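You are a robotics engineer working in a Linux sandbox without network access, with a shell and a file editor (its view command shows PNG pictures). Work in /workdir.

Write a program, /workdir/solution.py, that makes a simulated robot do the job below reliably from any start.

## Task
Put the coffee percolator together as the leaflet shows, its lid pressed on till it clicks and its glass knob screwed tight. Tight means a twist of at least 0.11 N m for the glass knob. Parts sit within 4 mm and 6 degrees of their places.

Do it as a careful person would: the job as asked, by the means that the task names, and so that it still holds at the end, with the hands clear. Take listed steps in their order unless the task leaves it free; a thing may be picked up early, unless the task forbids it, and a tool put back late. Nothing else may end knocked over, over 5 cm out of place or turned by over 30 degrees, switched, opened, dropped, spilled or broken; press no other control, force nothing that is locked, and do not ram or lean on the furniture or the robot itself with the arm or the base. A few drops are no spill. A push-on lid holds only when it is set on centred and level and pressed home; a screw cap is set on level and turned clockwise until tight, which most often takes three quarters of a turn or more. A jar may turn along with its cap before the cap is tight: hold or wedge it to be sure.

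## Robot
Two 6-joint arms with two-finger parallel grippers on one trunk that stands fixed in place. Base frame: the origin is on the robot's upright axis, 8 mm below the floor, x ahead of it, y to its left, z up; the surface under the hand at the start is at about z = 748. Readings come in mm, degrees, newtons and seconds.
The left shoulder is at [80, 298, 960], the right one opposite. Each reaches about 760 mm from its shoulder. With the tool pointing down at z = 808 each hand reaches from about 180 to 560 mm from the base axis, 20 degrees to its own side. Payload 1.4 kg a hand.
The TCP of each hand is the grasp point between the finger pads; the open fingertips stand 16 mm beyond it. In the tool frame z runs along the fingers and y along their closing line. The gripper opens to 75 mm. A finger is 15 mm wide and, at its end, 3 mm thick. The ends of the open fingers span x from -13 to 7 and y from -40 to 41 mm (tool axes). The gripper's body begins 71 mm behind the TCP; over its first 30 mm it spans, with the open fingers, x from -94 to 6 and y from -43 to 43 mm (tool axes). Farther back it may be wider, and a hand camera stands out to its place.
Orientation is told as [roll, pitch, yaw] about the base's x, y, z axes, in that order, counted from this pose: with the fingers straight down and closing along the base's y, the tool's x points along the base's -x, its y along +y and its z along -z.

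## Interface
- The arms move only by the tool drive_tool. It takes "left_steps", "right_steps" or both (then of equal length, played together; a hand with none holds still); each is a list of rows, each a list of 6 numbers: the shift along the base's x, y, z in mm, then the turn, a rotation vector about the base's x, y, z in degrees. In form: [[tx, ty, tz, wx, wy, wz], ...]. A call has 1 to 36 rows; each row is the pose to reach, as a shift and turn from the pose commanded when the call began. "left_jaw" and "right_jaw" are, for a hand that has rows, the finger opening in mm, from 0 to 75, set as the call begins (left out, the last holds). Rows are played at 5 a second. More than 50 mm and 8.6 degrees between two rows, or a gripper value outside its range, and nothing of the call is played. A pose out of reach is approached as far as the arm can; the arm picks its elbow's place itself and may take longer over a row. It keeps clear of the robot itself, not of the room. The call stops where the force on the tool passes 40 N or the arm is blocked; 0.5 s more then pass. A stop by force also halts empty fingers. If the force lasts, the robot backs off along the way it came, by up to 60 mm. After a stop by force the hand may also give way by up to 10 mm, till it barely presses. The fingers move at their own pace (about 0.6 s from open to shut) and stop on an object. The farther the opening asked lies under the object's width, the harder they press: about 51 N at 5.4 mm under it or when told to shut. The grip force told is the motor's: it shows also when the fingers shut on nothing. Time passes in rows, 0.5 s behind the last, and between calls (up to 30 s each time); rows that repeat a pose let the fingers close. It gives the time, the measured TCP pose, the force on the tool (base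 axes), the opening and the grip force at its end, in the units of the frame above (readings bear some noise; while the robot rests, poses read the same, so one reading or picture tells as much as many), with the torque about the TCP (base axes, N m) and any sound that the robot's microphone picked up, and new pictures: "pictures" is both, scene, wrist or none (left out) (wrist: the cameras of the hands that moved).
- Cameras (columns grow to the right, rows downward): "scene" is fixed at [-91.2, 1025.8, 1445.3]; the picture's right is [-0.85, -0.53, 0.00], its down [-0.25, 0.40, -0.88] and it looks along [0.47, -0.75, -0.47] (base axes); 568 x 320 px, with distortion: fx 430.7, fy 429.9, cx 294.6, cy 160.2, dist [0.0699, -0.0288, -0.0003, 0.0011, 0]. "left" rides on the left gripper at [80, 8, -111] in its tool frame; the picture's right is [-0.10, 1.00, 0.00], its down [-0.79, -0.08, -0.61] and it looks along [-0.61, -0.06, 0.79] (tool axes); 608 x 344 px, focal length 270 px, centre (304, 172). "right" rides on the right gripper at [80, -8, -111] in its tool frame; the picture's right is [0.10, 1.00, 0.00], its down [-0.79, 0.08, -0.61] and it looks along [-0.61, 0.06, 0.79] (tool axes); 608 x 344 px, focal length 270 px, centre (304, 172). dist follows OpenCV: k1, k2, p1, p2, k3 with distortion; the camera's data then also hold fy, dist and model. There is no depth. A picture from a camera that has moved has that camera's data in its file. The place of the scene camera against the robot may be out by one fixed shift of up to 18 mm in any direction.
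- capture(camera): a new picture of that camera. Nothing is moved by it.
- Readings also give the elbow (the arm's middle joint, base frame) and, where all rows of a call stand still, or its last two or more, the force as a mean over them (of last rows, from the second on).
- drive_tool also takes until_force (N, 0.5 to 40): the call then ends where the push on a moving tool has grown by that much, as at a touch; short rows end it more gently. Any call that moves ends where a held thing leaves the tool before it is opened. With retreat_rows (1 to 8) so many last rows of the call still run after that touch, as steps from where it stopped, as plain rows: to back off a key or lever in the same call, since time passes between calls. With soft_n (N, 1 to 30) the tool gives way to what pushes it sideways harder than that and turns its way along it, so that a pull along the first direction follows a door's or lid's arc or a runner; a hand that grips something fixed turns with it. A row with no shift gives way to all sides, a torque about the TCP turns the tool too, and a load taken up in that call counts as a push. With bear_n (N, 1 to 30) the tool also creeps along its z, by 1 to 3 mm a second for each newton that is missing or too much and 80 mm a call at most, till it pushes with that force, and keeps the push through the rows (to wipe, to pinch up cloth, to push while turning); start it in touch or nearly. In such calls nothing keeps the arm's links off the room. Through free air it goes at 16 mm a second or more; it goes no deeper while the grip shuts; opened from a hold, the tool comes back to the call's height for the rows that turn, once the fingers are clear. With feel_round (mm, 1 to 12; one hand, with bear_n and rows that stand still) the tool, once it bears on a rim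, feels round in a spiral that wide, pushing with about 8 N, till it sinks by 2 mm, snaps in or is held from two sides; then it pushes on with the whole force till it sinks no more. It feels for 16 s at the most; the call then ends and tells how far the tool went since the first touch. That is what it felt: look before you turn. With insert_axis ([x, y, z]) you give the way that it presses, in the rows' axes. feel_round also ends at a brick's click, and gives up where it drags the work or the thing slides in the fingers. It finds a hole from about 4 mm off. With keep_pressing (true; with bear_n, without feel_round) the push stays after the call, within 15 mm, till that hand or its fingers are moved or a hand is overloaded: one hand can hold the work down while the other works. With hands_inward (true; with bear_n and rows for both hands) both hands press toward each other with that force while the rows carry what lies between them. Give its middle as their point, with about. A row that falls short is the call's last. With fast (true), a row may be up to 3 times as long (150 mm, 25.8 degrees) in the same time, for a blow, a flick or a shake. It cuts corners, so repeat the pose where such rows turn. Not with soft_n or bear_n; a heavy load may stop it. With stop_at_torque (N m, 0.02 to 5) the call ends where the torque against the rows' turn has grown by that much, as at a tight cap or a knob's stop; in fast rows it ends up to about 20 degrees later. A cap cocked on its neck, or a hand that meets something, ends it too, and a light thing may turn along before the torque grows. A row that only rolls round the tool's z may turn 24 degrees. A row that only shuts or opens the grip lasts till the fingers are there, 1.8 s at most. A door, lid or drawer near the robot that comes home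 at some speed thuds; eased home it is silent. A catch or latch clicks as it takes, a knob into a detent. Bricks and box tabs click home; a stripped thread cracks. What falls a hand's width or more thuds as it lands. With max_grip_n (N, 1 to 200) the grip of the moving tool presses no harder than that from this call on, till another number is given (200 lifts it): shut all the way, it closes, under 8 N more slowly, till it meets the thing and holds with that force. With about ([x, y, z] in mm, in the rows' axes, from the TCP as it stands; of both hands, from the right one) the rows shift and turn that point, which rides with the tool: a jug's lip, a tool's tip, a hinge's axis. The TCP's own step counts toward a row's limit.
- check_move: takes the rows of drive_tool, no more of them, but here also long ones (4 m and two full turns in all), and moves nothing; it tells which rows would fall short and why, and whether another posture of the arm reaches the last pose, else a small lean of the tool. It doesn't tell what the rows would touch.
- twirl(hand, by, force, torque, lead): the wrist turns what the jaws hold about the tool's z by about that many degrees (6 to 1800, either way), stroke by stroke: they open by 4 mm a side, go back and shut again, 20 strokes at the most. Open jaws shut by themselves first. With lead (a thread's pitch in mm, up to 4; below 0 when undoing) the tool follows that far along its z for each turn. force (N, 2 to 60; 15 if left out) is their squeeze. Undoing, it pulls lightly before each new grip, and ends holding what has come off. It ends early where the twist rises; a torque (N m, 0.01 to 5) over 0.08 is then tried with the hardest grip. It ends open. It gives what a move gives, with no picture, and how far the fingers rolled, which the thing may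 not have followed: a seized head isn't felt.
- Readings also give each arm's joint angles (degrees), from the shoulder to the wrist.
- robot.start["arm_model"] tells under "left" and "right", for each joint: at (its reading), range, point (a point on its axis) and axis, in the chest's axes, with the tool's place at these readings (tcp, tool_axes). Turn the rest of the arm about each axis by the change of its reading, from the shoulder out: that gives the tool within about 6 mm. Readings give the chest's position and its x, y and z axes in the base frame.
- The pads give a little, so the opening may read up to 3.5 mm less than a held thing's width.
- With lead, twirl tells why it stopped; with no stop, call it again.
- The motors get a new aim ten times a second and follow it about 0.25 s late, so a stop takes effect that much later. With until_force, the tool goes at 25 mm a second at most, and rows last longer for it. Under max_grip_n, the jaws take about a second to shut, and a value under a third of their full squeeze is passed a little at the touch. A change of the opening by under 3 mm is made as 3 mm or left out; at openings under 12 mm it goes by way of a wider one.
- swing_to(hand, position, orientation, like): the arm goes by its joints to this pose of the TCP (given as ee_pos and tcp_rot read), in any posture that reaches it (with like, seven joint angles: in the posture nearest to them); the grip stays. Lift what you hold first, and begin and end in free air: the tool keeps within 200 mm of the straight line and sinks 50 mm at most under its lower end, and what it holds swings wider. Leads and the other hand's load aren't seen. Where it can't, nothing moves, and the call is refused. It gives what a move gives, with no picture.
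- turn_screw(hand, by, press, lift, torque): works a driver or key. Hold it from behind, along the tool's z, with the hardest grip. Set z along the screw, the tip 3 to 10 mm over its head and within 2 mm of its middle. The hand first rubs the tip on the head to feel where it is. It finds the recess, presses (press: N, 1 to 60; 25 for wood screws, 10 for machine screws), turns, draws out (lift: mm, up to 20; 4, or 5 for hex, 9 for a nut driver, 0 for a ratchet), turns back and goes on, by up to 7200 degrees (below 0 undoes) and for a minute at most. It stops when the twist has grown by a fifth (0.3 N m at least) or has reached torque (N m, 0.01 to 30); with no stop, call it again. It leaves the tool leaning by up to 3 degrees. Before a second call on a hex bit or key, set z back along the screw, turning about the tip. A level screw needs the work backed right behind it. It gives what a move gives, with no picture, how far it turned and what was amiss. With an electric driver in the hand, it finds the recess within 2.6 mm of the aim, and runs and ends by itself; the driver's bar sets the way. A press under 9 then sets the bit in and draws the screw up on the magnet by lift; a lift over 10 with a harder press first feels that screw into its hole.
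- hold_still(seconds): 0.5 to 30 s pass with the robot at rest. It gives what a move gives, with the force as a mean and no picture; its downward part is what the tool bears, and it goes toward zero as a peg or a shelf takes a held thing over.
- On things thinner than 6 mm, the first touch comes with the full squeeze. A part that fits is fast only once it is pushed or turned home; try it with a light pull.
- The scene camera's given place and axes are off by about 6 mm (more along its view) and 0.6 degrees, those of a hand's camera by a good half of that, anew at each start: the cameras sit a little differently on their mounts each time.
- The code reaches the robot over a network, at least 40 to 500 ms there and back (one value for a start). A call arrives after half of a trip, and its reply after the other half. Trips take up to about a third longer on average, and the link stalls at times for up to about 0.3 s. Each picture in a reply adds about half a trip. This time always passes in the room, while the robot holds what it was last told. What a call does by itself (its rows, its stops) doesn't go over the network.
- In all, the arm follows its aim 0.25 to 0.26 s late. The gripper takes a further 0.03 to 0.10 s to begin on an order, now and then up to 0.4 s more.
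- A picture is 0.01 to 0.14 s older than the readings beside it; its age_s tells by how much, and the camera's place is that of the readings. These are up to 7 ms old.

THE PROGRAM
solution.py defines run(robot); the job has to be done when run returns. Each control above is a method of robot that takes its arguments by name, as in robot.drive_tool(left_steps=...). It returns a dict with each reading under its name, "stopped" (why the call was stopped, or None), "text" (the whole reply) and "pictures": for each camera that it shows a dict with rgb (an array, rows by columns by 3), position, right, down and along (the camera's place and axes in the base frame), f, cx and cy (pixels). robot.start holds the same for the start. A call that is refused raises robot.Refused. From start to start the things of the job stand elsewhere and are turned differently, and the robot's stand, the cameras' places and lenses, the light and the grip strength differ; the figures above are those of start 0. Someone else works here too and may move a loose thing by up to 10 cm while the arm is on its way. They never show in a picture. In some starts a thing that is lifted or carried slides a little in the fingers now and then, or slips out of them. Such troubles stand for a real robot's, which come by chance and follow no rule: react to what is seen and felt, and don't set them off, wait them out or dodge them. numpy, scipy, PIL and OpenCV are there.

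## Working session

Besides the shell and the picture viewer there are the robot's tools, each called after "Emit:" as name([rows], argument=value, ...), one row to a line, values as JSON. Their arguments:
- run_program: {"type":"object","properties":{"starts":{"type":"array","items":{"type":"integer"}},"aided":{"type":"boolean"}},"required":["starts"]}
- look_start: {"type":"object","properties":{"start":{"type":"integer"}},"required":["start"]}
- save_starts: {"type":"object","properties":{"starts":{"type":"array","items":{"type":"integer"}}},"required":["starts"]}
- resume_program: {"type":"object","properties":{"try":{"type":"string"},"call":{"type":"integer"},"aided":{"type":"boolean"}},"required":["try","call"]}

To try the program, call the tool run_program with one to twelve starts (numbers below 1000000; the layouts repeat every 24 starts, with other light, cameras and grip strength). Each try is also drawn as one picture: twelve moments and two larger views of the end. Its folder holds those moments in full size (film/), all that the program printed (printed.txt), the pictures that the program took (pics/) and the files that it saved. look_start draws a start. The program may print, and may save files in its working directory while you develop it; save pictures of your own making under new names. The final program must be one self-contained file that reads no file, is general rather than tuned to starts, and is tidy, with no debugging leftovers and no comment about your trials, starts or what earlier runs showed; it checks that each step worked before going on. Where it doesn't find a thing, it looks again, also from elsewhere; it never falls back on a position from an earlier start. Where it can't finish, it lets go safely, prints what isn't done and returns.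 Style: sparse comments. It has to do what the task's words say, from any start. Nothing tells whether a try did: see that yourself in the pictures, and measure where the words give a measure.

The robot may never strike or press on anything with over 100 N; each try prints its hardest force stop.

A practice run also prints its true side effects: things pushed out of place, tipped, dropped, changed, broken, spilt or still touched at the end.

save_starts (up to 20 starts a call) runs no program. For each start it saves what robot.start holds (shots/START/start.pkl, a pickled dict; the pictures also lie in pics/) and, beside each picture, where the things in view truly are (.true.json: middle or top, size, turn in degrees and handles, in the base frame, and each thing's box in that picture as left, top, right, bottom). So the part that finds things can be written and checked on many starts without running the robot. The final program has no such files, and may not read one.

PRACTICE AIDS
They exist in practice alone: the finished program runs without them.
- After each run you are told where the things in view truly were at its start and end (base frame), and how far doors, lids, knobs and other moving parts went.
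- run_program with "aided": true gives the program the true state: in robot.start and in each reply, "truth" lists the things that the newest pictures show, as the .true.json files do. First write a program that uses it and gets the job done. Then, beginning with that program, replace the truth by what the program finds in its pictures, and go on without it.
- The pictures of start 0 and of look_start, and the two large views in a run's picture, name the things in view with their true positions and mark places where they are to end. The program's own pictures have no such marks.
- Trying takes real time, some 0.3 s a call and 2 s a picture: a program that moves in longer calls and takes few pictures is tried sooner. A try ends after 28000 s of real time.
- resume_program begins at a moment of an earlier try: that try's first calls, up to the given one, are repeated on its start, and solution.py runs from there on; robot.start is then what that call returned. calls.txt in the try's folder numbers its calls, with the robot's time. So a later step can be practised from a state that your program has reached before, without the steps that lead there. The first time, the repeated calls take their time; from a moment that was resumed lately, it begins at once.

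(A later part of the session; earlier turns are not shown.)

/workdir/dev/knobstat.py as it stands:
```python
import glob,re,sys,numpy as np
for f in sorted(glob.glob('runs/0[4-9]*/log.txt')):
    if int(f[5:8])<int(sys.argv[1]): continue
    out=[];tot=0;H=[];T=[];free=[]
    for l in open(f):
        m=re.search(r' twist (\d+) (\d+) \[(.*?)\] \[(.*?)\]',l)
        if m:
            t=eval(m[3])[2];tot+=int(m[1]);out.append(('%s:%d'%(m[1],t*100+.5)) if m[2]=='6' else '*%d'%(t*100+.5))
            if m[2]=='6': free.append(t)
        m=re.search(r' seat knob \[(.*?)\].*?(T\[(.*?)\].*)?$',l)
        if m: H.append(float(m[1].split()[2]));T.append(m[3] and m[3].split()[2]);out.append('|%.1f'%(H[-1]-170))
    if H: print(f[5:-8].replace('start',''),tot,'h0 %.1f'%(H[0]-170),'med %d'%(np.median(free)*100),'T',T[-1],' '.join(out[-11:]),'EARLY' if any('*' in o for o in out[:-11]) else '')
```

```bash
cd /workdir && cat mod/60* && cat mod/25*
```

```text
# ---------------------------------------------------------------- handling things on the table

SURVEY = ((-35, 250, 1005, 5, 0), (-38, 400, 1005, 15, 0), (-5, 400, 1005, 15, 0), (-20, 440, 990, 20, -20))
SEARCH_ORDER = (POT, LID, FILTER, RING, BASKET, PLATE, STEM, KNOB, SPRING)
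POT_WEIGHT = 4.5
SAG = 2 * UP


def homes(arm):
    return [tool_pose(arm.root + 220 * direction(angle * arm.side) + 1000 * UP, angle * arm.side, 8) for angle in (12, 42, 72)]


def loosely(X, shape):
    """A part where the lowered hand expects to see it."""
    slack = (2.3, 3, 3, 10, 0.3, 1) if tilt(X) > 45 else (3, 3, 2.3, 0.3, 0.3, 1)
    return Thing(shape, shifted(X, SAG), slack, False, shape.height / 2)


class Hold:
    """A part between the shut fingers. Z is its pose in the tool frame."""

    def __init__(self, arm, thing, tool, height):
        self.arm, self.shape, self.height, self.taken_at = arm, thing.shape, height, arm.tool
        seen = inv(tool) @ thing.X
        x, y, z = apply(seen, height * UP)
        aside = np.sign(y) * HANDLING[self.shape].wall
        self.Z = pose((x, aside, z), (0, np.arctan2(seen[0, 2], seen[2, 2]) / RAD, 0)) @ pose(-height * UP)
        self.as_taken, self.fallen = self.Z, thing.fallen
        self.backdrop = None

    @property
    def foot(self):
        return self.Z[:3, 3]

    @property
    def support(self):
        return (self.foot, POT_WEIGHT * UP) if self.shape is POT else None

    @property
    def firm(self):
        return 2 < self.arm.opening < HANDLING[self.shape].width + 3

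    @property
    def rising(self):
        """How the shoulder alone moves the part, for each mm of height."""
        lever = self.arm.levers(self.arm.q, self.foot)[:3, 1]
        return lever / lever[2]

    def stances(self):
        """Costs, turns and leans to set the part down in. It rights itself from a small lean; laid down, it is only nearer."""
        if not self.fallen:
            return [(abs(turn) / 20, turn, 0) for turn in (0, -20, 20, -40, 40)]
        way, turns = -np.sign(self.Z[0, 2]), span(100, 25)
        standing = [(abs(turn) / 20 + lean ** 2 / 12, turn, way * lean) for turn in turns for lean in (0, 8, 16, 24)]
        return standing + [(5 * RELAY_COST - abs(turn) / 2, turn, way * self.shape.rests[0]) for turn in turns]

    def guess(self, Z, shift, slide, turn):
        return Thing(self.shape, self.arm.tool @ Z, (shift, 0.6, slide, 0.6, turn, 1), False, self.height + 4)

    def tool_for(self, foot, turn=0, lean=0):
        return pose(foot, (0, 0, bearing(foot - self.arm.root) + turn)) @ pose(turn=(0, -lean, 0)) @ inv(self.Z)


class Worker:
    def __init__(self, robot):
        self.body = Body(robot)
        self.arms = [Arm(name, self.body) for name in ("left", "right")]
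        self.scene = Scene(self.arms)
        self.hold = None

    def other(self, arm):
        return self.arms[arm is self.arms[0]]

    def look(self, arm):
        return View(self.body.call("capture", camera=arm.name), arm, self.other(arm))

    def bulk(self, arm, jaw=None):
        points = hand_points(round(max(arm.opening, jaw or 0)))
        if self.hold and self.hold.arm is arm:
            points = np.vstack([points, apply(self.hold.Z, self.hold.shape.hull)])
        return points

    def make_room(self, arm, poses, jaw=None):
        other, needed = self.other(arm), space_taken(arm, self.bulk(arm, jaw), arm.tool, *poses)
        gaps = [hands_gap(space_taken(other, self.bulk(other), X), needed) for X in (other.tool, *homes(other))]
        if gaps[0] < ARMS_APART:
            self.park(other, np.minimum(gaps[1:], ARMS_APART + 10).argmax())

    def at_pot(self, X):
        return POT in self.scene.things and norm((X[:3, 3] - self.scene.things[POT].foot)[:2]) < 40

    def leave_pot(self, arm):
        if self.at_pot(arm.tool):
            rise = self.scene.table + self.scene.crown_top + 16 - apply(arm.tool, self.bulk(arm))[:, 2].min()
            goals = [shifted(arm.tool, by * UP) for by in np.arange(rise, 0, -8)]
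            if goals := [goal for goal in goals if arm.joints_for(goal) is not None]:
                arm.move(goals[0], step=12, free=False)

    def travel(self, arm, goal, jaw=None, then=(), right_of_way=True):
        if distance(arm.tool, goal) > 12:
            self.leave_pot(arm)
            poses = route(self.scene, arm, arm.tool, goal, self.bulk(arm, jaw))[1]
            if right_of_way:
                self.make_room(arm, [*poses, *then], jaw)
            arm.move(*poses, jaw=jaw)

    def park(self, arm, aside=0):
        self.travel(arm, homes(arm)[aside], right_of_way=False)

    def far_hand_last(self):
        return sorted(self.arms, key=lambda arm: -arm.side * arm.tool[1, 3])

    def survey(self, wanted, swing=0):
        """Looks over the table with both hands, finds the wanted things and, from them, the arms' errors."""
        scene, views = self.scene, []
        for arm in self.far_hand_last():
            self.park(arm)
        for arm in self.arms:
            arm.move(tool_pose((290, 300 * arm.side, 1000), 0, 4), jaw=75)
            own = [self.look(arm)]
            for angle, away, height, pitch, aside in SURVEY:
                place = arm.root + away * direction((angle + swing) * arm.side) + height * UP
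                arm.move(tool_pose(place, (angle + swing + aside) * arm.side, pitch), jaw=0)
                own.append(self.look(arm))
            arm.move(homes(arm)[0], jaw=40)
            own.append(self.look(arm))
            if not scene.sightings:
                fit_mount(own)
                for view in own:
                    view.update()
                fit_table_tint(own, scene.table)
            views += own
        fresh = not scene.sightings
        for _ in range(2 * fresh):
            scene.calibrate(views)
        known, scene.things = scene.things, {shape: thing for shape, thing in scene.things.items() if shape not in wanted}
        matches = dict.fromkeys(wanted, 0)
        for shape in SEARCH_ORDER:
            if shape in wanted and (found := scene.find(views, shape)):
                matches[shape] = quality(found, scene.things[shape])
                scene.sightings = [s for s in scene.sightings if not (fresh and s.thing.shape is shape)]
                scene.learn(found, views)
        for shape in (STEM, KNOB, RING):
            if not fresh and matches.get(shape, 1) < 0.68:
                scene.find_fallen(views, shape, max(matches[shape], 0.47))
        scene.things = {**known, **scene.things}
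        if POT not in scene.things:
            raise Setback("the pot was not found")
        scene.find_handle(views)
        scene.map_table(views)
        say('table', scene.table, 'handle', scene.handle, truth(self, POT))  # DEV
        if not fresh and scene.things.get(SPRING) is not known.get(SPRING):
            self.inspect_spring()

    def inspect_spring(self):
        """Looks at the spring closely from two sides, to tell whether it stands or lies."""
        scene, spring, views = self.scene, self.scene.things[SPRING], []
        options = grasps(scene, SPRING, spring.foot)
        while len(views) < 2 and (grasp := best_grasp(options, SPRING, scene.posts([SPRING]))[1]):
            self.travel(grasp.arm, grasp.X @ BACK, 50)
            views.append(self.look(grasp.arm))
            options = [other for other in options if abs(other.X[:3, 1] @ grasp.X[:3, 1]) < 0.8]
        guesses = []
        for X in (spring.X, *(pose(spring.foot, angle * UP) @ SPRING.leaning(90) for angle in range(0, 180, 30))):
            things = [loosely(X, SPRING) for _ in views]
            guesses.append((sum(seek([view], thing, scene.others(SPRING)) for view, thing in zip(views, things)), things))
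        seen = max(guesses, key=first)[1]
        [show(v, [t], 'inspect') for v, t in zip(views, seen)]; say(' inspect', np.array([g[0] for g in guesses]), truth(self, SPRING))  # DEV
        if seen and seen[0].fallen:
            scene.things[SPRING] = Thing(SPRING, shifted(seen[0].X, (scene.table + SPRING.radius - seen[0].middle[2]) * UP))

    def close_in(self, shape, grasp):
        """Brings the fingers to a part on the table by sight. Returns the part and the tool's pose as seen."""
        scene, arm, noted = self.scene, grasp.arm, self.scene.things[shape]
        say(shape.name, arm.name, 'cost', grasp.cost, 'pitch', PITCHES[grasp.pitch], 'h', grasp.height, 't', self.body.reply['clock'])  # DEV
        self.travel(arm, grasp.X @ BACK, grasp.jaw, then=[grasp.X])
        thing, earlier = loosely(noted.X, shape), []
        for step in range(5):
            views = [*earlier, self.look(arm)]
            found = fit(views, [thing], scene.table, scene.others(shape), slack=0.7) if earlier else []
            if quality(found[-1:], thing) < 0.45:
                views = views[-1:]
                thing, earlier = (loosely(noted.X, shape), []) if shape is SPRING else (replace(thing), views)
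                seek(views, thing, scene.others(shape))
                found = fit(views, [thing], scene.table, scene.others(shape), slack=0.7)
            moved = deviation(thing.X, noted.X, grasp.height * UP)[:3]
            goal = within_reach(arm, shifted(grasp.X, moved) @ inv(motion(views[-1].station.fix)))
            error = apply(goal, FINGERTIP) - apply(arm.tool, FINGERTIP)
            show(views[-1], [thing], 'pick')  # DEV
            say(' pick', qs(found), thing.foot - noted.foot, error)  # DEV
            if quality(found[-1:], thing) < 0.45:
                scene.things.pop(shape)
                raise Setback(f"the {shape.name} is not where it was")
            if abs(error).max() < 1.5 or step == 4:
                return thing, views[-1].tool
            if step == 0:
                arm.move(shifted(goal @ pose((0, 0, -30)), 4 * UP), within_reach(arm, shifted(goal, 4 * UP)), step=15)
            arm.nudge(goal, FINGERTIP, (1.2, 1.2, 1, 1.5, 1.5, 5))

    def lift(self, arm, thing, tool, height, by):
        arm.grip(0, HANDLING[thing.shape].force)
        self.hold = Hold(arm, thing, tool, height)
        say(' grip', arm.opening, self.body.reply[arm.name + '_grasp_force'])  # DEV
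        if self.hold.firm:
            arm.move(shifted(arm.tool, by), step=8, push=self.hold.support, free=False)
        if not self.hold.firm:
            raise Setback(f"the fingers missed the {thing.shape.name}")
        return self.hold

    def take(self, shape, grasp):
        thing, tool = self.close_in(shape, grasp)
        self.scene.things.pop(shape)
        return self.lift(grasp.arm, thing, tool, grasp.height, 14 * UP + 3 * direction(bearing(grasp.arm.root - thing.foot)))

    def let_go(self, gap=12):
        arm, shape = self.hold.arm, self.hold.shape
        self.hold = None
        arm.play([arm.q])
        arm.grip(HANDLING[shape].width + gap)

    def set_down(self, tool):
        hold = self.hold
        hold.arm.move(shifted(tool, 3 * UP), step=6, push=hold.support, free=False)
        hold.arm.move(shifted(tool, -1.5 * UP), step=3, free=False)
        foot = apply(hold.arm.tool, hold.foot)
        self.let_go(22)
        self.scene.things[hold.shape] = Thing(hold.shape, pose((*foot[:2], self.scene.table)))
        hold.arm.move(hold.arm.tool @ BACK, step=15)

    def confirm(self, arm, shape):
        scene, views = self.scene, [self.look(arm)]
        thing = Thing(shape, scene.things[shape].X, (7, 7, 2, 0.3, 0.3, 1), False)
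        seek(views, thing, scene.others(shape))
        found = fit(views, [thing], scene.table, scene.others(shape), slack=0.3)
        show(views[-1], [thing], 'confirm')  # DEV
        say(' confirm', qs(found), thing.foot - scene.things[shape].foot, truth(self, shape))  # DEV
        if quality(found, thing) < 0.5:
            raise Setback(f"the {shape.name} did not end up where it was put")
        scene.things[shape] = Thing(shape, pose((*thing.foot[:2], scene.table)))

    def pull_in(self, shape, grasp):
        arm = grasp.arm
        self.close_in(shape, grasp)
        arm.play([arm.q + arm.lead_for(arm.q, FINGERTIP, -force * UP) for force in (2, 4, 6, 6)])
        show(self.look(arm), [], 'touch'); say(self.body.reply[arm.name + '_ft_force'], apply(arm.tool, FINGERTIP), truth(self, shape))  # DEV
        arm.move(shifted(arm.tool, grasp.pull), step=6, push=(FINGERTIP, 2 * unit(grasp.pull) - 5 * UP))
        show(self.look(arm), [], 'pulled'); say(self.body.reply[arm.name + '_ft_force'], apply(arm.tool, FINGERTIP), truth(self, shape))  # DEV
        arm.move(arm.tool @ BACK, step=15)
        self.scene.things[shape].X = shifted(self.scene.things[shape].X, grasp.pull)
        self.confirm(arm, shape)

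    def carry(self, outlook, hold):
        arm, shape = hold.arm, hold.shape
        _, poses, turn = stand_for(outlook, arm.tool, hold)
        if poses is None:
            raise Setback(f"there is no room for the {shape.name}")
        say(' stand', _, (poses[-1] @ hold.Z)[:3, 3], turn, len(poses))  # DEV
        self.make_room(arm, poses)
        arm.move(*poses, step=25, push=hold.support)
        self.scene.handle += turn * (shape is POT)
        self.set_down(shifted(poses[-1], -14 * UP))
        if shape is SPRING or hold.fallen:  # One picture can't tell where these are.
            self.survey([shape])
        else:
            self.confirm(arm, shape)

    def rearrange(self, shape, gain):
        """Stands a thing elsewhere if that makes the rest of the job easier by at least this much."""
        scene, thing = self.scene, self.scene.things[shape]
        effort, grasp = best_grasp(grasps(scene, shape, thing.foot), shape, scene.posts([shape]))
        if grasp is None:
            return False
        if grasp.pull is not None:
            self.pull_in(shape, grasp)
            return True
        outlook, hold = Outlook(scene, shape), Hold(grasp.arm, thing, grasp.X, grasp.height)
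        now = outlook.cost(thing.foot)
        say('rearrange?', shape.name, now, effort)  # DEV
        if now < gain or now < gain + effort / 2 + stand_for(outlook, shifted(grasp.X, 14 * UP), hold)[0]:
            return False
        self.carry(outlook, self.take(shape, grasp))
        return True

    def stand_up(self, thing):
        scene, shape, outlook = self.scene, thing.shape, Outlook(self.scene, thing.shape)
        kinds = [fallen_grasps(scene, thing, *kind) for kind in product(self.arms, HANDLING[shape].fallen_grips, (0, 180))]
        plans = [(IMPOSSIBLE, None)]
        for options in kinds:
            effort, grasp = best_grasp(options, shape, scene.posts([shape]))
            if grasp is not None:
                hold = Hold(grasp.arm, thing, grasp.X, grasp.height)
                plans.append((effort + stand_for(outlook, shifted(grasp.X, 14 * UP), hold)[0], grasp))
        say('stand up', shape.name, [round(p[0]) for p in plans], truth(self, shape))  # DEV
        if grasp := min(plans, key=first)[1]:
            self.carry(outlook, self.take(shape, grasp))
        elif not any(self.clear_way(shape, options) for options in kinds):
            raise Setback(f"the fallen {shape.name} is out of reach")

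    def clear_way(self, shape, options):
        """Moves aside one part that is in the way of the best grasp."""
        scene = self.scene
        grasp = best_grasp(options, shape, scene.posts([shape, *PARTS]))[1]
        return grasp is not None and any(
            gap_to(grasp.points, scene.posts_of(other.shape, other.foot)) < 10 and self.rearrange(other.shape, 20)
            for other in scene.others(shape) if other.shape is not POT)

    def fetch(self, shape):
        scene = self.scene
        for _ in range(9):
            if scene.things[shape].fallen:
                self.stand_up(scene.things[shape])
                continue
            options = grasps(scene, shape, scene.things[shape].foot)
            cost, grasp = best_grasp(options, shape, scene.posts([shape]), scene.things[POT].foot)
            if cost < RELAY_COST + 15 or not (self.clear_way(shape, options) or self.rearrange(shape, 20)):
                if grasp is None:
                    break
                return self.take(shape, grasp)
        raise Setback(f"the {shape.name} is out of reach")

    def free_hands(self):
        """Sets down what is held, and leaves the hand open."""
        hold = self.hold
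        if hold is None:
            return
        if hold.firm and not self.at_pot(hold.taken_at):
            self.travel(hold.arm, shifted(hold.taken_at, 14 * UP))
            self.set_down(hold.taken_at)
        elif hold.firm and hold.arm.tool[2, 3] > hold.taken_at[2, 3] + 12:
            self.leave_pot(hold.arm)
            self.carry(Outlook(self.scene, hold.shape), hold)
        else:
            self.let_go()


# ---------------------------------------------------------------- moving

# How far an aim must lead each joint to overcome its friction, turning backward and forward.
FRICTION = np.array([(0.4, 1.8, 1.3, 1.15, 0.95, 0.8), (0.4, 1.45, 0.6, 1.2, 0.95, 0.7)])
STIFFNESS = np.array([80, 80, 80, 11, 10, 10]) * 1000 * RAD
TAP_FLOOR = np.array([(0.8, 2.6, 1.6, 2.0, 1.7, 1.3), (0.8, 2.1, 0.9, 1.8, 1.7, 1.3)])
TAP_SCATTER = np.array([0.1, 0.1, 0.25, 0.08, 0.06, 0.1])
TAP_GAIN = 0.5
JOINTS = np.arange(6)


class Body:
    """The robot, with its newest readings."""

    def __init__(self, robot):
        self.robot, self.reply = robot, robot.start
        self.heard = ""

    def call(self, control, **arguments):
        try:
            reply = getattr(self.robot, control)(**arguments)
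        except self.robot.Refused as refusal:
            raise Setback(f"a move was refused ({refusal})") from refusal
        self.reply = {**self.reply, **reply}
        self.heard += str(reply.get("heard", ""))
        called(control, reply)  # DEV
        return self.reply


class Arm(Limb):
    def __init__(self, name, body):
        super().__init__(name, body.reply)
        self.body = body
        self.aim, self.adrift = self.read_pose(body.reply), True
        self.friction, self.tap_floor = FRICTION.copy(), TAP_FLOOR.copy()

    @property
    def q(self):
        return self.read_joints(self.body.reply)

    @property
    def tool(self):
        return self.tool_at(self.q)

    @property
    def opening(self):
        return self.body.reply[self.name + "_opening"]

    @property
    def torque(self):
        return self.body.reply[self.name + "_wrist_torque"][2]

    def levers(self, q, point):
        """The motion of a point that rides with the tool, for a degree of each joint."""
        tool = self.tool_at(q)
        return np.array([deviation(self.tool_at(q + turn), tool, point) for turn in np.eye(6) / 10]).T * 10

    def lead_for(self, q, point, wrench):
        """How far the aims must lead the joints for the tool to exert this force (N) and torque (N mm)."""
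        levers = self.levers(q, point) / [[RAD], [RAD], [RAD], [1], [1], [1]]
        return levers[:len(wrench)].T @ wrench / STIFFNESS

    def loading(self, q):
        """The shoulder's friction grows as the arm reaches out."""
        frames = chain(0, np.r_[0, q[1:]])
        return np.where(JOINTS == 1, (frames[5][0, 3] + frames[6][0, 3] - 80) / 880, 1)

    def rest(self):
        """Makes the present pose the commanded one, if that is not known."""
        if self.adrift:
            reply = self.body.reply
            self.aim = self.read_pose(reply)
            with suppress(Setback):
                self.body.call("swing_to", hand=self.name, position=reply[self.name + "_ee_pos"],
                               orientation=reply[self.name + "_tcp_rot"], like=reply[self.name + "_joint angles"])
                self.adrift = False

    def play(self, aims, jaw=None, **options):
        if jaw is not None:
            options[self.name + "_jaw"] = float(np.clip(jaw, 0, 75))
        for k in range(0, len(aims), 36):
            self.rest()
            poses = [chain(self.side, q.clip(JOINT_LOW - OVERRUN, JOINT_HIGH + OVERRUN))[6] for q in aims[k:k + 36]]
            rows = [[*(X[:3, 3] - self.aim[:3, 3]), *twist(X @ inv(self.aim))[3:]] for X in poses]
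            unsure, self.adrift = self.adrift, True
            reply = self.body.call("drive_tool", fast=True, **{self.name + "_steps": rows}, **options)
            self.aim, self.adrift = poses[-1], unsure or bool(reply["stopped"]) or "approached as far" in reply["text"]
            if reply["stopped"]:
                raise Setback(reply["stopped"])

    def led(self, track):
        """Aims that make the joints run through the track in spite of their friction, and their last directions."""
        steps = np.diff(np.vstack([self.q, track]), axis=0)
        way = np.tanh(steps / (abs(steps).max(1, keepdims=True) + 1e-6) / 0.03)
        lead = way * np.where(way > 0, self.friction[1], self.friction[0]) * [self.loading(q) for q in track]
        return list(track + lead), way[-1] * (abs(steps[-3:].sum(0)) > 0.8)

    def follow(self, track, jaw=None, push=None, free=True, **options):
        aims, way = self.led(track)
        aims += [aims[-1], aims[-1], track[-1]]
        if push is not None:
            aims = [q + self.lead_for(q, *push) for q in aims]
        self.play(aims, jaw, **options)
        if distance(self.tool, self.tool_at(track[-1])) > 40:
            self.adrift = True
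            raise Setback("a pose was not reached")
        if free and push is None and not self.adrift:
            log('move', self.name, track, way, self.friction.copy(), self.q)  # DEV
            self.friction[(way > 0).astype(int), JOINTS] += 0.25 * ((track[-1] - self.q) * way).clip(-0.6, 0.6)

    def track(self, goals, step):
        """Joint readings along straight lines through the goals."""
        track, start = [], self.tool
        for goal in goals:
            turn = norm(twist(goal @ inv(start))[3:])
            count = int(max(norm(goal[:3, 3] - start[:3, 3]), 6 * turn) / step) + 1
            shares = np.r_[np.arange(1, count), count - 0.3, count] / count
            track += [self.joints_for(between(start, goal, share)) for share in shares]
            start = goal
        if track[-1] is None:
            raise Setback("a pose is out of reach")
        return np.array([q for q in track if q is not None])

    def move(self, *goals, step=40, **options):
        self.follow(self.track(goals, step), **options)

    def nudge(self, goal, point, allowed):
        """Taps the fewest and finest joints until the point is where it would be with the tool at the goal."""
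        allowed = np.array(allowed, float)
        self.tap_floor += 0.2 * (TAP_FLOOR - self.tap_floor)
        astray = norm(deviation(goal, self.tool, point)[:3]) + 8
        for _ in range(12):
            q, error = self.q, deviation(goal, self.tool, point) / allowed
            if abs(error).max() < 1 or norm((error * allowed)[:3]) > astray:
                return
            levers = self.levers(q, point) / allowed[:, None]
            plans = []
            for used in list(product((0, 1), repeat=6))[1:]:
                turn = np.linalg.solve((levers * used).T @ (levers * used) + 0.02 * np.eye(6), (levers * used).T @ error)
                left = abs(levers @ turn - error)
                scatter = norm(levers * used * (TAP_SCATTER + 0.2 * abs(turn)))
                plans.append((scatter + norm(left) ** 2 + 30 * max(left.max() - 0.75, 0), turn))
            turn = min(plans, key=first)[1]
            turn *= min(1, 1.8 / abs(turn).max())
            way, floors = np.sign(turn), ((turn > 0).astype(int), JOINTS)
            self.play([q + way * self.tap_floor[floors] * self.loading(q) + turn / TAP_GAIN, q + turn])
            went = (self.q - q) * way
            log('tap', self.name, turn, self.tap_floor[floors].copy(), went, error * allowed)  # DEV
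            self.tap_floor[floors] += abs(way) * np.where(went < 0.06, 0.25, (abs(turn) - went).clip(-0.3, 0.3))
            self.tap_floor = np.minimum(self.tap_floor, TAP_FLOOR + 1.3)

    def grip(self, opening, force=200):
        self.rest()
        self.play([solve_joints(self.side, self.aim)[0]] * 3, opening, max_grip_n=force)
```

```bash
cd /workdir && cat dev/head.py && python3 dev/knobstat.py 46 | tail -30; ls runs/063_start515 runs/063_start515/my | head -60
```

```text
import pickle as _pk
_F=open('log.pkl','wb');_T=open('log.txt','w')
np.set_printoptions(precision=2,suppress=True,linewidth=200)
def log(*a):
    _pk.dump(a,_F);_F.flush()
def say(*a):
    print(*[round(float(x),2) if isinstance(x,(float,np.floating)) else x for x in a],file=_T,flush=True)
_N={'percolator pot':POT,'pump stem':STEM,'stem spring':SPRING,'coffee basket':BASKET,'mesh filter':FILTER,'spreader plate':PLATE,'percolator lid':LID,'seal ring':RING,'glass knob':KNOB}
def true_rel(job,shape):
    T={_N[t['name']]:t for t in job.body.reply.get('truth') or [] if t['name'] in _N}
    if POT not in T or shape not in T: return ''
    f=lambda t:np.r_[t['centre'][:2],t['foot_top_z'][0]]
    return 'T%s t%s'%((f(T[shape])-f(T[POT])+13.3*direction(T[POT]['yaw'])).round(1),T[shape]['tilt'])
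_K=[0]
def show(v,things,tag):
    import os
    os.makedirs('my',exist_ok=True);scale=2
    im=cv2.resize((255*(v.rgb/255)**.8).astype('u1'),None,fx=scale,fy=scale,interpolation=cv2.INTER_CUBIC)
    for t in things:
        Z=inv(v.X)@t.X;eye=inv(Z)[:3,3];P,_=t.shape.edges(eye,4*norm(eye)/v.f);x=apply(Z,P);uv=v.project(x);ok=v.clear[v.index(uv)]&(x[:,2]>20)
        for o in things:
            if o is not t: I=inv(o.X)@t.X;ok&=~o.shape.hides(apply(I,P),apply(I,eye))
        for q in (uv[ok]+.5)*scale-.5: cv2.circle(im,tuple(np.round(q*4).astype(int)),2,(0,255,0),-1,cv2.LINE_AA,2)
    _K[0]+=1;cv2.imwrite('my/%03d_%s_%s.jpg'%(_K[0],tag,v.arm.name[0]),im[::-1,::-1,::-1])
    print('#%d'%_K[0],end='',file=_T)
_C=[0]
def called(control,r):
    _C[0]+=1
    t=r['text']
    if r.get('stopped'): say('  !stopped',_C[0],r['stopped'])
    for line in t.split('\n'):
        if any(w in line.lower() for w in ('sound','click','thud','crack','heard','approached')): say('  !',_C[0],line[:300])
class _P(_pk.Pickler):
    def persistent_id(s,o):
        if isinstance(o,Body): return 'BODY'
        if isinstance(o,Shape) or isinstance(o,type):
            for k,v in globals().items():
                if v is o and k.isidentifier() and k!='Rotation': return k
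def checkpoint(job,tag):
    with open('ck_%d.pkl'%_C[0],'wb') as f: _P(f).dump(job)
    say('== ck',_C[0],tag,job.body.reply['clock'])
def restore(robot,path):
    body=Body(robot)
    class U(_pk.Unpickler):
        def persistent_load(s,k): return body if k=='BODY' else globals()[k]
    _C[0]=int(path.split('_')[-1][:-4])
    return U(open(path,'rb')).load()
def truth(job,shape):
    for t in job.body.reply.get('truth') or []:
        if _N.get(t['name']) is shape: return t['centre'],t['foot_top_z'],'yaw',t['yaw'],'tilt',t['tilt']

def qs(found): return [(round(float(s.quality),2),s.count) for s in found]
def report(job,tag,views,pot,part,found):
    for v in views: show(v,[pot,part],tag)
    rel=inv(pot.X)@part.X
    say(' '+tag,part.shape.name[:4],rel[:3,3].round(1),'t%.1f'%tilt(rel),qs(found),true_rel(job,part.shape),true_rel(job,STEM) if tag=='held' and part.shape in(SPRING,BASKET,FILTER,PLATE) else '')
def finish(job):
    say('END',[s.name for s in job.done],job.body.reply['clock'],_C[0])
_A=Assembler
Arm.adrift=False
def _make(robot):
    import os
    if robot.start['clock']>0:
        job=restore(robot,open('/workdir/resume.txt').read().strip())
        job.body.call('hold_still',seconds=.5);job.fetched=set(job.fetched)
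        return job
    return _A(robot)
_run=run
def run(robot):
    global Assembler
    Assembler=_make
    try: _run(robot)
    except Exception:
        import traceback;say(traceback.format_exc());raise

_look=Worker.look
def _logged_look(self,arm):
    view=_look(self,arm)
    log('view', arm.name, self.body.reply, [(a.errors.copy(), a.mount, a.table_tint) for a in self.arms], self.scene.table)
    return view
Worker.look=_logged_look
046_417 741 h0 6.3 med 9 T 170. 15:9 15:6 15:10 15:8 |-0.2 15:8 15:13 15:7 15:26 *43 |0.2 
049_249 741 h0 6.9 med 8 T 170. 15:9 15:11 15:12 15:5 |-0.5 15:5 15:8 15:8 15:24 *33 |-0.5 
049_276 753 h0 5.6 med 8 T 170. 15:8 15:9 |-1.1 15:6 15:6 15:3 15:27 *17 *21 *29 |0.4 
049_277 741 h0 6.0 med 9 T 170. 15:11 15:7 15:8 15:5 |-1.1 15:5 15:8 15:12 15:26 *34 |0.9 
049_278 741 h0 6.4 med 8 T 170. 15:6 15:7 15:7 15:11 |-0.6 15:8 15:10 15:15 15:24 *34 |-0.7 
049_279 741 h0 5.4 med 7 T 170. 15:6 15:7 15:6 15:6 |-1.6 15:5 15:10 15:11 15:24 *36 |0.7 
049_280 756 h0 5.9 med 8 T 170. 15:9 15:10 15:15 |-0.7 15:8 15:8 15:10 15:7 15:24 *30 |1.4 
049_281 741 h0 6.2 med 9 T 170. 15:11 15:8 15:12 15:7 |-0.7 15:7 15:12 15:12 15:26 *31 |1.0 
049_282 747 h0 6.1 med 8 T 170. 15:7 15:7 15:9 15:25 *26 *28 |1.9 |2.0 |3.6 |23.0 |41.0 
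049_283 741 h0 6.0 med 8 T 170. 15:6 15:10 15:11 15:8 |-0.1 15:8 15:10 15:8 15:24 *31 |0.8 
049_285 741 h0 5.5 med 7 T 171. 15:7 15:5 15:4 15:2 |-1.1 15:7 15:7 15:4 15:26 *34 |0.8 
049_286 747 h0 6.4 med 9 T 170. 15:14 15:10 15:7 |-0.5 15:9 15:9 15:9 15:22 *21 *32 |0.7 
050_284 741 h0 5.7 med 8 T 170. 15:11 15:8 15:8 15:9 |-1.3 15:4 15:10 15:6 15:28 *31 |0.8 
050_287 747 h0 6.7 med 8 T 170. 15:9 15:8 15:9 |-0.1 15:6 15:10 15:9 15:29 *22 *34 |1.0 
050_288 741 h0 4.1 med 7 T 170. 15:8 15:7 15:6 15:7 |-3.1 15:7 15:7 15:6 15:27 *34 |-1.9 
050_289 726 h0 5.2 med 7 T 170. 15:3 15:7 15:7 15:5 15:9 |-1.9 15:9 15:9 15:26 *36 |1.8 
050_290 726 h0 6.3 med 6 T 170. 15:5 15:6 15:8 15:3 15:5 |-0.5 15:6 15:8 15:23 *36 |1.4 
050_291 741 h0 6.5 med 9 T 170. 15:7 15:10 15:10 15:5 |-0.6 15:12 15:9 15:9 15:26 *33 |1.0 
050_292 741 h0 5.5 med 7 T 170. 15:6 15:5 15:7 15:6 |-1.2 15:7 15:6 15:7 15:27 *34 |1.1 
050_293 741 h0 6.3 med 9 T 170. 15:8 15:12 15:10 15:9 |-0.4 15:9 15:11 15:6 15:22 *39 |-0.5 
050_294 741 h0 6.2 med 8 T 171. 15:6 15:7 15:8 15:11 |-0.7 15:9 15:10 15:9 15:24 *36 |-1.0 
050_295 741 h0 6.2 med 9 T 170. 15:8 15:9 15:8 15:8 |-0.8 15:7 15:8 15:8 15:29 *35 |0.9 
050_296 741 h0 5.4 med 8 T 170. 15:7 15:7 15:8 15:4 |-1.3 15:6 15:12 15:13 15:27 *37 |0.7 
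050_299 741 h0 5.4 med 8 T 170. 15:11 15:7 15:7 15:6 |-1.2 15:5 15:9 15:3 15:31 *41 |0.4 
063_1037 741 h0 6.9 med 9 T 170. 15:10 15:6 15:11 15:8 |0.3 15:9 15:3 15:8 15:28 *36 |0.1 
063_1042 747 h0 7.0 med 7 T 170. 15:6 15:6 15:9 |0.0 15:6 15:7 15:14 15:28 *25 *32 |-0.4 
063_1059 741 h0 7.3 med 8 T 170. 15:10 |-0.2 15:7 15:8 15:28 *33 |2.2 |2.3 |3.7 |15.7 |39.8 
063_1085 741 h0 7.1 med 8 T 170. 15:8 15:11 15:12 15:6 |0.0 15:10 15:7 15:7 15:28 *30 |-0.2 
063_1102 387 h0 7.4 med 11 T 173. |5.6 45:11 30:11 |4.8 45:12 30:9 |3.8 45:24 *20 *30 |3.9 
063_506 741 h0 6.3 med 8 T 170. 15:4 15:8 15:5 15:11 |-1.0 15:7 15:10 15:6 15:24 *38 |-0.6 
runs/063_start515:
calls.txt
ck_104.pkl
ck_159.pkl
ck_250.pkl
ck_28.pkl
ck_317.pkl
ck_42.pkl
ck_52.pkl
ck_72.pkl
film
film.png
log.pkl
log.txt
my
pics
printed.txt
solution.py

runs/063_start515/my:
001_pick_l.jpg
002_pick_l.jpg
003_confirm_l.jpg
004_pick_l.jpg
005_pick_l.jpg
006_held_l.jpg
007_held_r.jpg
008_seat_l.jpg
009_seat_r.jpg
010_seat_l.jpg
011_seat_r.jpg
012_pick_l.jpg
013_pick_l.jpg
014_confirm_l.jpg
015_pick_l.jpg
016_inspect_l.jpg
017_inspect_l.jpg
018_seat_l.jpg
019_seat_r.jpg
020_pick_l.jpg
021_pick_l.jpg
022_pick_l.jpg
023_pick_l.jpg
024_pick_l.jpg
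025_inspect_l.jpg
026_inspect_l.jpg
027_seat_l.jpg
028_seat_r.jpg
029_pick_l.jpg
030_pick_l.jpg
031_pick_l.jpg
032_pick_l.jpg
033_inspect_l.jpg
034_seat_l.jpg
035_seat_r.jpg
036_pick_l.jpg
037_pick_l.jpg
```

```bash
cd /workdir && grep -n "knob" -A0 runs/063_start1102/log.txt | head -5; awk '/glass knob|knob/{f=1} f' runs/063_start1102/log.txt | cut -c1-170 | tail -70
```

```text
8:  find knob 0.58 [500.29 -73.71 748.51] 0.72
--
47:  find knob 0.53 [499.81 -73.07 748.39] 0.69
--
152:== ck 432 knob 680.7
#80#81 held plat [ -0.6   0.7 184.6] t0.1 [(0.83, 172), (0.73, 270), (0.72, 385), (0.74, 156)] T[ -1.    0.1 184. ] t0 T[-0.  -0.9  4. ] t0
#82#83 held plat [  0.6  -1.2 167.1] t0.5 [(0.81, 260), (0.74, 269), (0.72, 313), (0.77, 151)] T[  1.   -1.9 166. ] t1 T[-0.  -0.9  4. ] t0
#84#85 held plat [  0.3   0.1 164.5] t0.4 [(0.82, 262), (0.77, 269), (0.73, 305), (0.76, 153)] T[ -0.   -0.9 164. ] t0 T[-0.  -0.9  4. ] t0
#86#87 held plat [ -0.9  -0.2 151. ] t1.2 [(0.81, 373), (0.87, 269), (0.72, 333), (0.82, 151)] T[ -1.   -0.9 149. ] t1 T[-0.  -0.9  4. ] t0
== ck 347 settle 543.6
#88#89 seat plat [  0.4  -0.2 131.8] t1.3 [(0.67, 204), (0.62, 83)] T[ -0.   -1.9 129. ] t0 
== ck 352 lid 549.5
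lid right cost 2.07 pitch 33.0 h 22 t 549.5
#90 pick [(0.76, 267)] [ 2.02 -0.54  1.69] [ 32.58  -4.71 -43.32]
#91 pick [(0.76, 266), (0.75, 276)] [ 2.47 -0.86  1.31] [ 0.57 -0.99 -0.34]
 grip 24.7 33.5
== ck 361 over pot 568.4
#92#93 held lid [  1.3  -0.9 188.7] t0.7 [(0.46, 74), (0.74, 242), (0.69, 383), (0.73, 138)] T[  2.   -5.9 187. ] t1 
#94#95 held lid [  3.3  -3.  157.3] t5.0 [(0.79, 193), (0.77, 242), (0.71, 283), (0.76, 159)] T[  1.   -4.9 151. ] t5 
#96#97 held lid [  2.5   0.8 158.5] t5.3 [(0.79, 182), (0.8, 242), (0.73, 281), (0.72, 159)] T[  1.   -0.9 153. ] t5 
 press 10 [-2.2, -0.4, 7.6] 
 press 16 [-0.6, 0.2, 12.7] 
  ! 377 heard: snap
 press 22 [-0.6, -0.9, 18.9] snap
== ck 380 settle 590.6
#98#99 seat lid [ -0.6   2.4 143.3] t0.1 [(0.84, 193), (0.7, 163)] T[ -0.2   0.3 142. ] t0 
== ck 385 seal ring 596.3
rearrange? seal ring 1100.24 5.42
seal ring left cost 5.42 pitch 42.0 h 4 t 596.3
#100 pick [(0.85, 177)] [ 2.85 -0.01  3.18] [ 37.7  -11.98 -36.03]
#101 pick [(0.86, 177), (0.81, 199)] [2.85 0.41 3.34] [0.32 1.16 1.04]
 grip 5.6 18.0
 stand 12.82 [510.    90.   762.37] -42.3 1
#102 confirm [(0.88, 172)] [ 0.46 -2.62  0.43] ([509.0, 86.0, 754.0], [750.0, 758.0], 'yaw', 129.0, 'tilt', 0)
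seal ring right cost 4.68 pitch 33.0 h 4 t 632.1
#103 pick [(0.85, 174)] [0.45 0.73 2.59] [ 24.15  19.18 -42.11]
#104 pick [(0.83, 176), (0.8, 210)] [0.25 0.76 2.98] [-1.29 -0.86  0.57]
 grip 5.9 13.4
== ck 412 over pot 659.8
#105#106 held seal [  2.9  -2.7 208.9] t0.3 [(0.84, 198), (0.77, 173), (0.73, 298), (0.74, 61)] T[  1.8  -2.7 208. ] t1 
#107#108 held seal [  0.1  -0.2 184.7] t0.7 [(0.78, 156), (0.78, 174), (0.74, 280), (0.69, 62)] T[ -1.2   0.3 184. ] t1 
#109#110 held seal [ -0.8  -0.4 176.5] t1.3 [(0.79, 230), (0.82, 157), (0.73, 262), (0.81, 60)] T[ -1.2  -0.7 176. ] t0 
== ck 426 settle 672.4
#111#112 seat seal [ -0.9  -0.3 162. ] t0.5 [(0.62, 97), (0.72, 55)] T[ -1.2  -0.7 162. ] t0 
== ck 432 knob 680.7
knob right cost 2.07 pitch 33.0 h 3.5 t 680.7
#113 pick [(0.63, 130)] [2.05 1.61 0.92] [ 24.36  19.87 -46.95]
#114 pick [(0.6, 174)] [ 3.54 -0.29  0.9 ] [ 1.29 -2.22 -0.92]
#115 pick [(0.63, 177), (0.67, 179)] [4.17 0.44 0.28] [ 0.52 -0.16  0.26]
 grip 38.9 21.7
== ck 448 over pot 712.1
#116#117 held knob [ -2.5   3.  214.4] t0.2 [(0.86, 192), (0.75, 111), (0.7, 312), (0.75, 51)] T[ -3.2   3.3 214. ] t0 
#118#119 held knob [  0.7  -2.5 184.9] t2.8 [(0.82, 156), (0.77, 112), (0.7, 294), (0.64, 51)] T[ -1.2  -2.7 185. ] t0 
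#120#121 held knob [  0.    0.5 184.6] t0.9 [(0.82, 145), (0.71, 111), (0.71, 294), (0.77, 47)] T[ -0.2   0.3 184. ] t2 
#122#123 held knob [  0.4   0.  177.2] t2.0 [(0.81, 165), (0.76, 111), (0.74, 260), (0.74, 47)] T[ -0.    0.1 178. ] t0 
 twist 30 6 [0.11, -0.06, 0.11] [-7.4, -3.7, 3.1]
#124#125 seat knob [  0.2   0.4 177.4] t0.9 [(0.72, 182), (0.85, 34)] T[ -0.   -0.9 177. ] t0 
 twist 45 6 [-0.05, -0.16, 0.1] [-1.0, -0.6, 4.5]
 twist 30 6 [0.03, -0.01, 0.13] [-4.4, -2.4, 5.1]
#126#127 seat knob [  0.2   0.4 176.4] t0.4 [(0.69, 186), (0.66, 49)] T[ -0.   -0.9 177. ] t0 
 twist 45 6 [-0.07, 0.06, 0.09] [3.2, 0.1, 8.2]
 twist 30 6 [-0.02, 0.09, 0.12] [-6.2, -2.7, 3.6]
#128#129 seat knob [  0.4   0.4 175.6] t0.4 [(0.74, 180), (0.68, 41)] T[ -0.   -0.9 176. ] t0 
 twist 45 6 [0.0, -0.12, 0.11] [-1.9, -0.3, 3.8]
 twist 30 6 [0.04, 0.09, 0.11] [-6.3, -3.8, 3.7]
#130#131 seat knob [  0.2   0.3 174.8] t0.7 [(0.72, 182), (0.78, 38)] T[ -0.    0.1 175. ] t0 
 twist 45 6 [0.07, -0.15, 0.12] [-0.3, -0.3, 5.4]
 twist 30 6 [0.16, -0.29, 0.09] [-7.0, -3.4, 4.3]
#132#133 seat knob [  0.5   0.6 173.8] t0.6 [(0.76, 184), (0.68, 41)] T[ -0.   -0.9 174. ] t0 
 twist 45 6 [-0.06, -0.03, 0.24] [6.1, 1.1, 6.6]
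 twist 6 16 [0.07, -0.04, 0.2] [4.6, 0.1, 14.9]
 twist 6 22 [0.19, -0.11, 0.3] [-3.0, -2.0, 19.2]
== ck 535 settle 841.0
#134#135 seat knob [ -0.5   1.4 173.9] t0.7 [(0.79, 135), (0.71, 80)] T[  0.8   0.3 173. ] t0 
END ['stem', 'spring', 'basket', 'filter', 'plate', 'lid', 'seal ring', 'knob'] 859.1 543
```

```bash
cd /workdir && cut -c1-170 runs/063_start1125/log.txt | tail -50; cut -c1-170 runs/063_start515/log.txt | tail -50
```

```text
  find filter 0.64 [431.06 229.24 748.38] 0.82
  find seal ring 0.38 [748.46 -70.79 748.25] 0.77
  find basket 0.74 [588.96 237.31 748.75] 0.74
  find plate 0.76 [ 633.27 -180.68  748.82] 0.73
  find knob 0.51 [444.01 -52.76 748.91] 0.71
  find spring 0.17 [725.66 -38.2  748.85] 0.49
table 748.83 handle 306 ([453.0, 67.0, 825.0], [750.0, 900.0], 'yaw', -56.0, 'tilt', 0)
#18 inspect [0.37 0.34 0.35 0.45 0.43 0.43 0.42] ([730.0, -37.0, 757.0], [747.0, 766.0], 'yaw', -29.0, 'tilt', 90)
== ck 171 spring 354.4
#19#20 seat stem [ 0.3 -1.1  4.7] t0.1 [(0.81, 143), (0.61, 30)] T[ 0.4 -1.   4. ] t0 
stand up spring [1000] ([730.0, -37.0, 757.0], [747.0, 766.0], 'yaw', -29.0, 'tilt', 90)
SETBACK the fallen spring is out of reach
  find pot 0.41 [445.86  79.19 748.97] 0.66
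  find lid 0.6 [ 472.15 -204.43  748.61] 0.79
  find filter 0.69 [431.54 229.29 748.66] 0.82
  find seal ring 0.33 [750.39 -71.21 748.67] 0.73
  find basket 0.78 [590.1  237.27 748.91] 0.75
  find plate 0.76 [ 633.9  -181.53  748.8 ] 0.68
  find knob 0.48 [444.04 -52.92 748.86] 0.69
  find spring 0.16 [723.99 -37.55 748.88] 0.48
table 748.9 handle 306 ([453.0, 67.0, 825.0], [750.0, 900.0], 'yaw', -56.0, 'tilt', 0)
#21 inspect [0.39 0.33 0.32 0.41 0.39 0.42 0.39] ([730.0, -37.0, 757.0], [747.0, 766.0], 'yaw', -29.0, 'tilt', 90)
== ck 204 spring 426.7
#22#23 seat stem [ 0.5 -1.3  4.4] t0.1 [(0.83, 147), (0.59, 30)] T[ 0.4 -1.   4. ] t0 
stand up spring [1000] ([730.0, -37.0, 757.0], [747.0, 766.0], 'yaw', -29.0, 'tilt', 90)
SETBACK the fallen spring is out of reach
  find pot 0.42 [445.43  79.77 749.03] 0.66
  find lid 0.62 [ 471.48 -204.3   748.89] 0.75
  find filter 0.65 [431.62 229.28 748.87] 0.81
  find seal ring 0.37 [749.42 -71.02 748.88] 0.76
  find basket 0.77 [589.56 237.4  749.11] 0.74
  find plate 0.75 [ 633.54 -180.87  749.18] 0.71
  find knob 0.47 [443.8  -52.78 749.14] 0.66
  find spring 0.18 [723.98 -36.47 749.09] 0.5
  fallen? knob 0.45 0.66 [443. -53. 758.] 60
  fallen? knob 0.46 0.66 [443. -53. 758.] 76
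  fallen? knob 0.46 0.66 [443. -53. 758.] 75
  fallen? knob 0.26 0.66 [503.  33. 780.] 106
  fallen? knob 0.26 0.66 [505.  36. 781.] 86
  fallen? knob 0.28 0.66 [504.  33. 787.] 59
  fallen? knob 0.21 0.66 [876. 175. 772.] -109
  fallen? knob 0.24 0.66 [875. 174. 773.] -85
  fallen? knob 0.22 0.66 [873. 178. 772.] -64
table 749.13 handle 306 ([453.0, 67.0, 825.0], [750.0, 900.0], 'yaw', -56.0, 'tilt', 0)
#24 inspect [0.36 0.28 0.29 0.38 0.37 0.4  0.37] ([730.0, -37.0, 757.0], [747.0, 766.0], 'yaw', -29.0, 'tilt', 90)
== ck 237 spring 518.5
#25#26 seat stem [ 0.4 -1.2  4.7] t0.1 [(0.81, 147), (0.58, 30)] T[ 0.4 -1.   4. ] t0 
stand up spring [1000] ([730.0, -37.0, 757.0], [747.0, 766.0], 'yaw', -29.0, 'tilt', 90)
SETBACK the fallen spring is out of reach
END ['stem'] 539.6 244
  find spring 0.37 [782.36 274.6  746.74] 0.56
  fallen? knob 0.5 0.67 [483.  27. 755.] -147
  fallen? knob 0.5 0.67 [483.  28. 755.] -144
  fallen? knob 0.49 0.67 [483.  27. 755.] -130
  fallen? knob 0.29 0.67 [626. 390. 764.] -3
  fallen? knob 0.27 0.67 [621. 376. 769.] -79
  fallen? knob 0.4 0.67 [622. 392. 765.] 94
  fallen? knob 0.32 0.67 [837. 428. 758.] -178
  fallen? knob 0.35 0.67 [835. 428. 760.] -175
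  fallen? knob 0.36 0.67 [837. 428. 760.] -177
table 746.75 handle 132 ([589.0, 97.0, 823.0], [748.0, 898.0], 'yaw', 134.0, 'tilt', 0)
#25#26 inspect [0.79 0.22 0.37 0.26 0.17 0.27 0.37] ([781.0, 274.0, 758.0], [748.0, 768.0], 'yaw', 72.0, 'tilt', 0)
== ck 250 spring 447.0
#27#28 seat stem [ 0.5 -1.   4.7] t0.1 [(0.67, 46), (0.87, 26)] T[-0.2 -0.4  4. ] t0 
rearrange? spring 1237.49 176.2
spring left cost 176.2 pitch 87.0 h 12 t 458.2
#29 pick [(0.54, 52)] [ 1.36 -1.13  3.3 ] [ 46.4  -17.51 -24.26]
#30 pick [(0.6, 71)] [ 1.27 -1.85  4.7 ] [-11.34  -1.89 -28.99]
#31 pick [(0.61, 71)] [1.67 0.13 5.88] [0.45 2.25 1.69]
#32 pick [(0.63, 70)] [ 1.4  -0.81  5.68] [-0.63 -0.84  0.41]
 grip 0.0 0.0
SETBACK the fingers missed the spring
  find pot 0.42 [599.67  86.07 746.72] 0.7
  find lid 0.67 [471.12 -79.16 746.44] 0.78
  find filter 0.71 [473.65 307.8  746.52] 0.78
  find seal ring 0.58 [617.2  -90.14 746.44] 0.83
  find basket 0.76 [458.25 109.06 746.58] 0.67
  find plate 0.61 [760.04 -61.72 746.54] 0.79
  find knob 0.47 [483.74  27.6  746.76] 0.68
  find spring 0.26 [769.7  282.69 746.73] 0.58
  fallen? knob 0.49 0.68 [483.  27. 755.] -92
  fallen? knob 0.5 0.68 [483.  27. 755.] -93
  fallen? knob 0.5 0.68 [483.  27. 755.] -133
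  fallen? knob 0.26 0.68 [563. 150. 762.] -144
  fallen? knob 0.25 0.68 [558. 152. 764.] -150
  fallen? knob 0.25 0.68 [562. 151. 763.] -145
  fallen? knob 0.17 0.68 [713. 403. 770.] -80
  fallen? knob 0.26 0.68 [712. 411. 764.] -173
  fallen? knob 0.31 0.68 [712. 408. 768.] 98
table 746.73 handle 132 ([589.0, 97.0, 823.0], [748.0, 898.0], 'yaw', 134.0, 'tilt', 0)
#33 inspect [0.4  0.25 0.04 0.06 0.1  0.05 0.09] ([773.0, 283.0, 758.0], [748.0, 768.0], 'yaw', 49.0, 'tilt', 0)
== ck 317 spring 575.5
#34#35 seat stem [ 0.9 -1.1  4.4] t0.0 [(0.65, 50), (0.85, 26)] T[-0.2 -0.4  4. ] t0 
rearrange? spring 1215.7 39.5
spring left cost 39.5 pitch 55.5 h 9 t 585.3
#36 pick [(0.49, 53)] [2.56 2.42 6.35] [ 48.32  -1.46 -20.29]
#37 pick [(0.62, 52)] [0.78 3.61 5.75] [ 0.39  1.24 -0.51]
 grip 13.9 14.8
SETBACK there is no room for the spring
END ['stem'] 631.7 347
```

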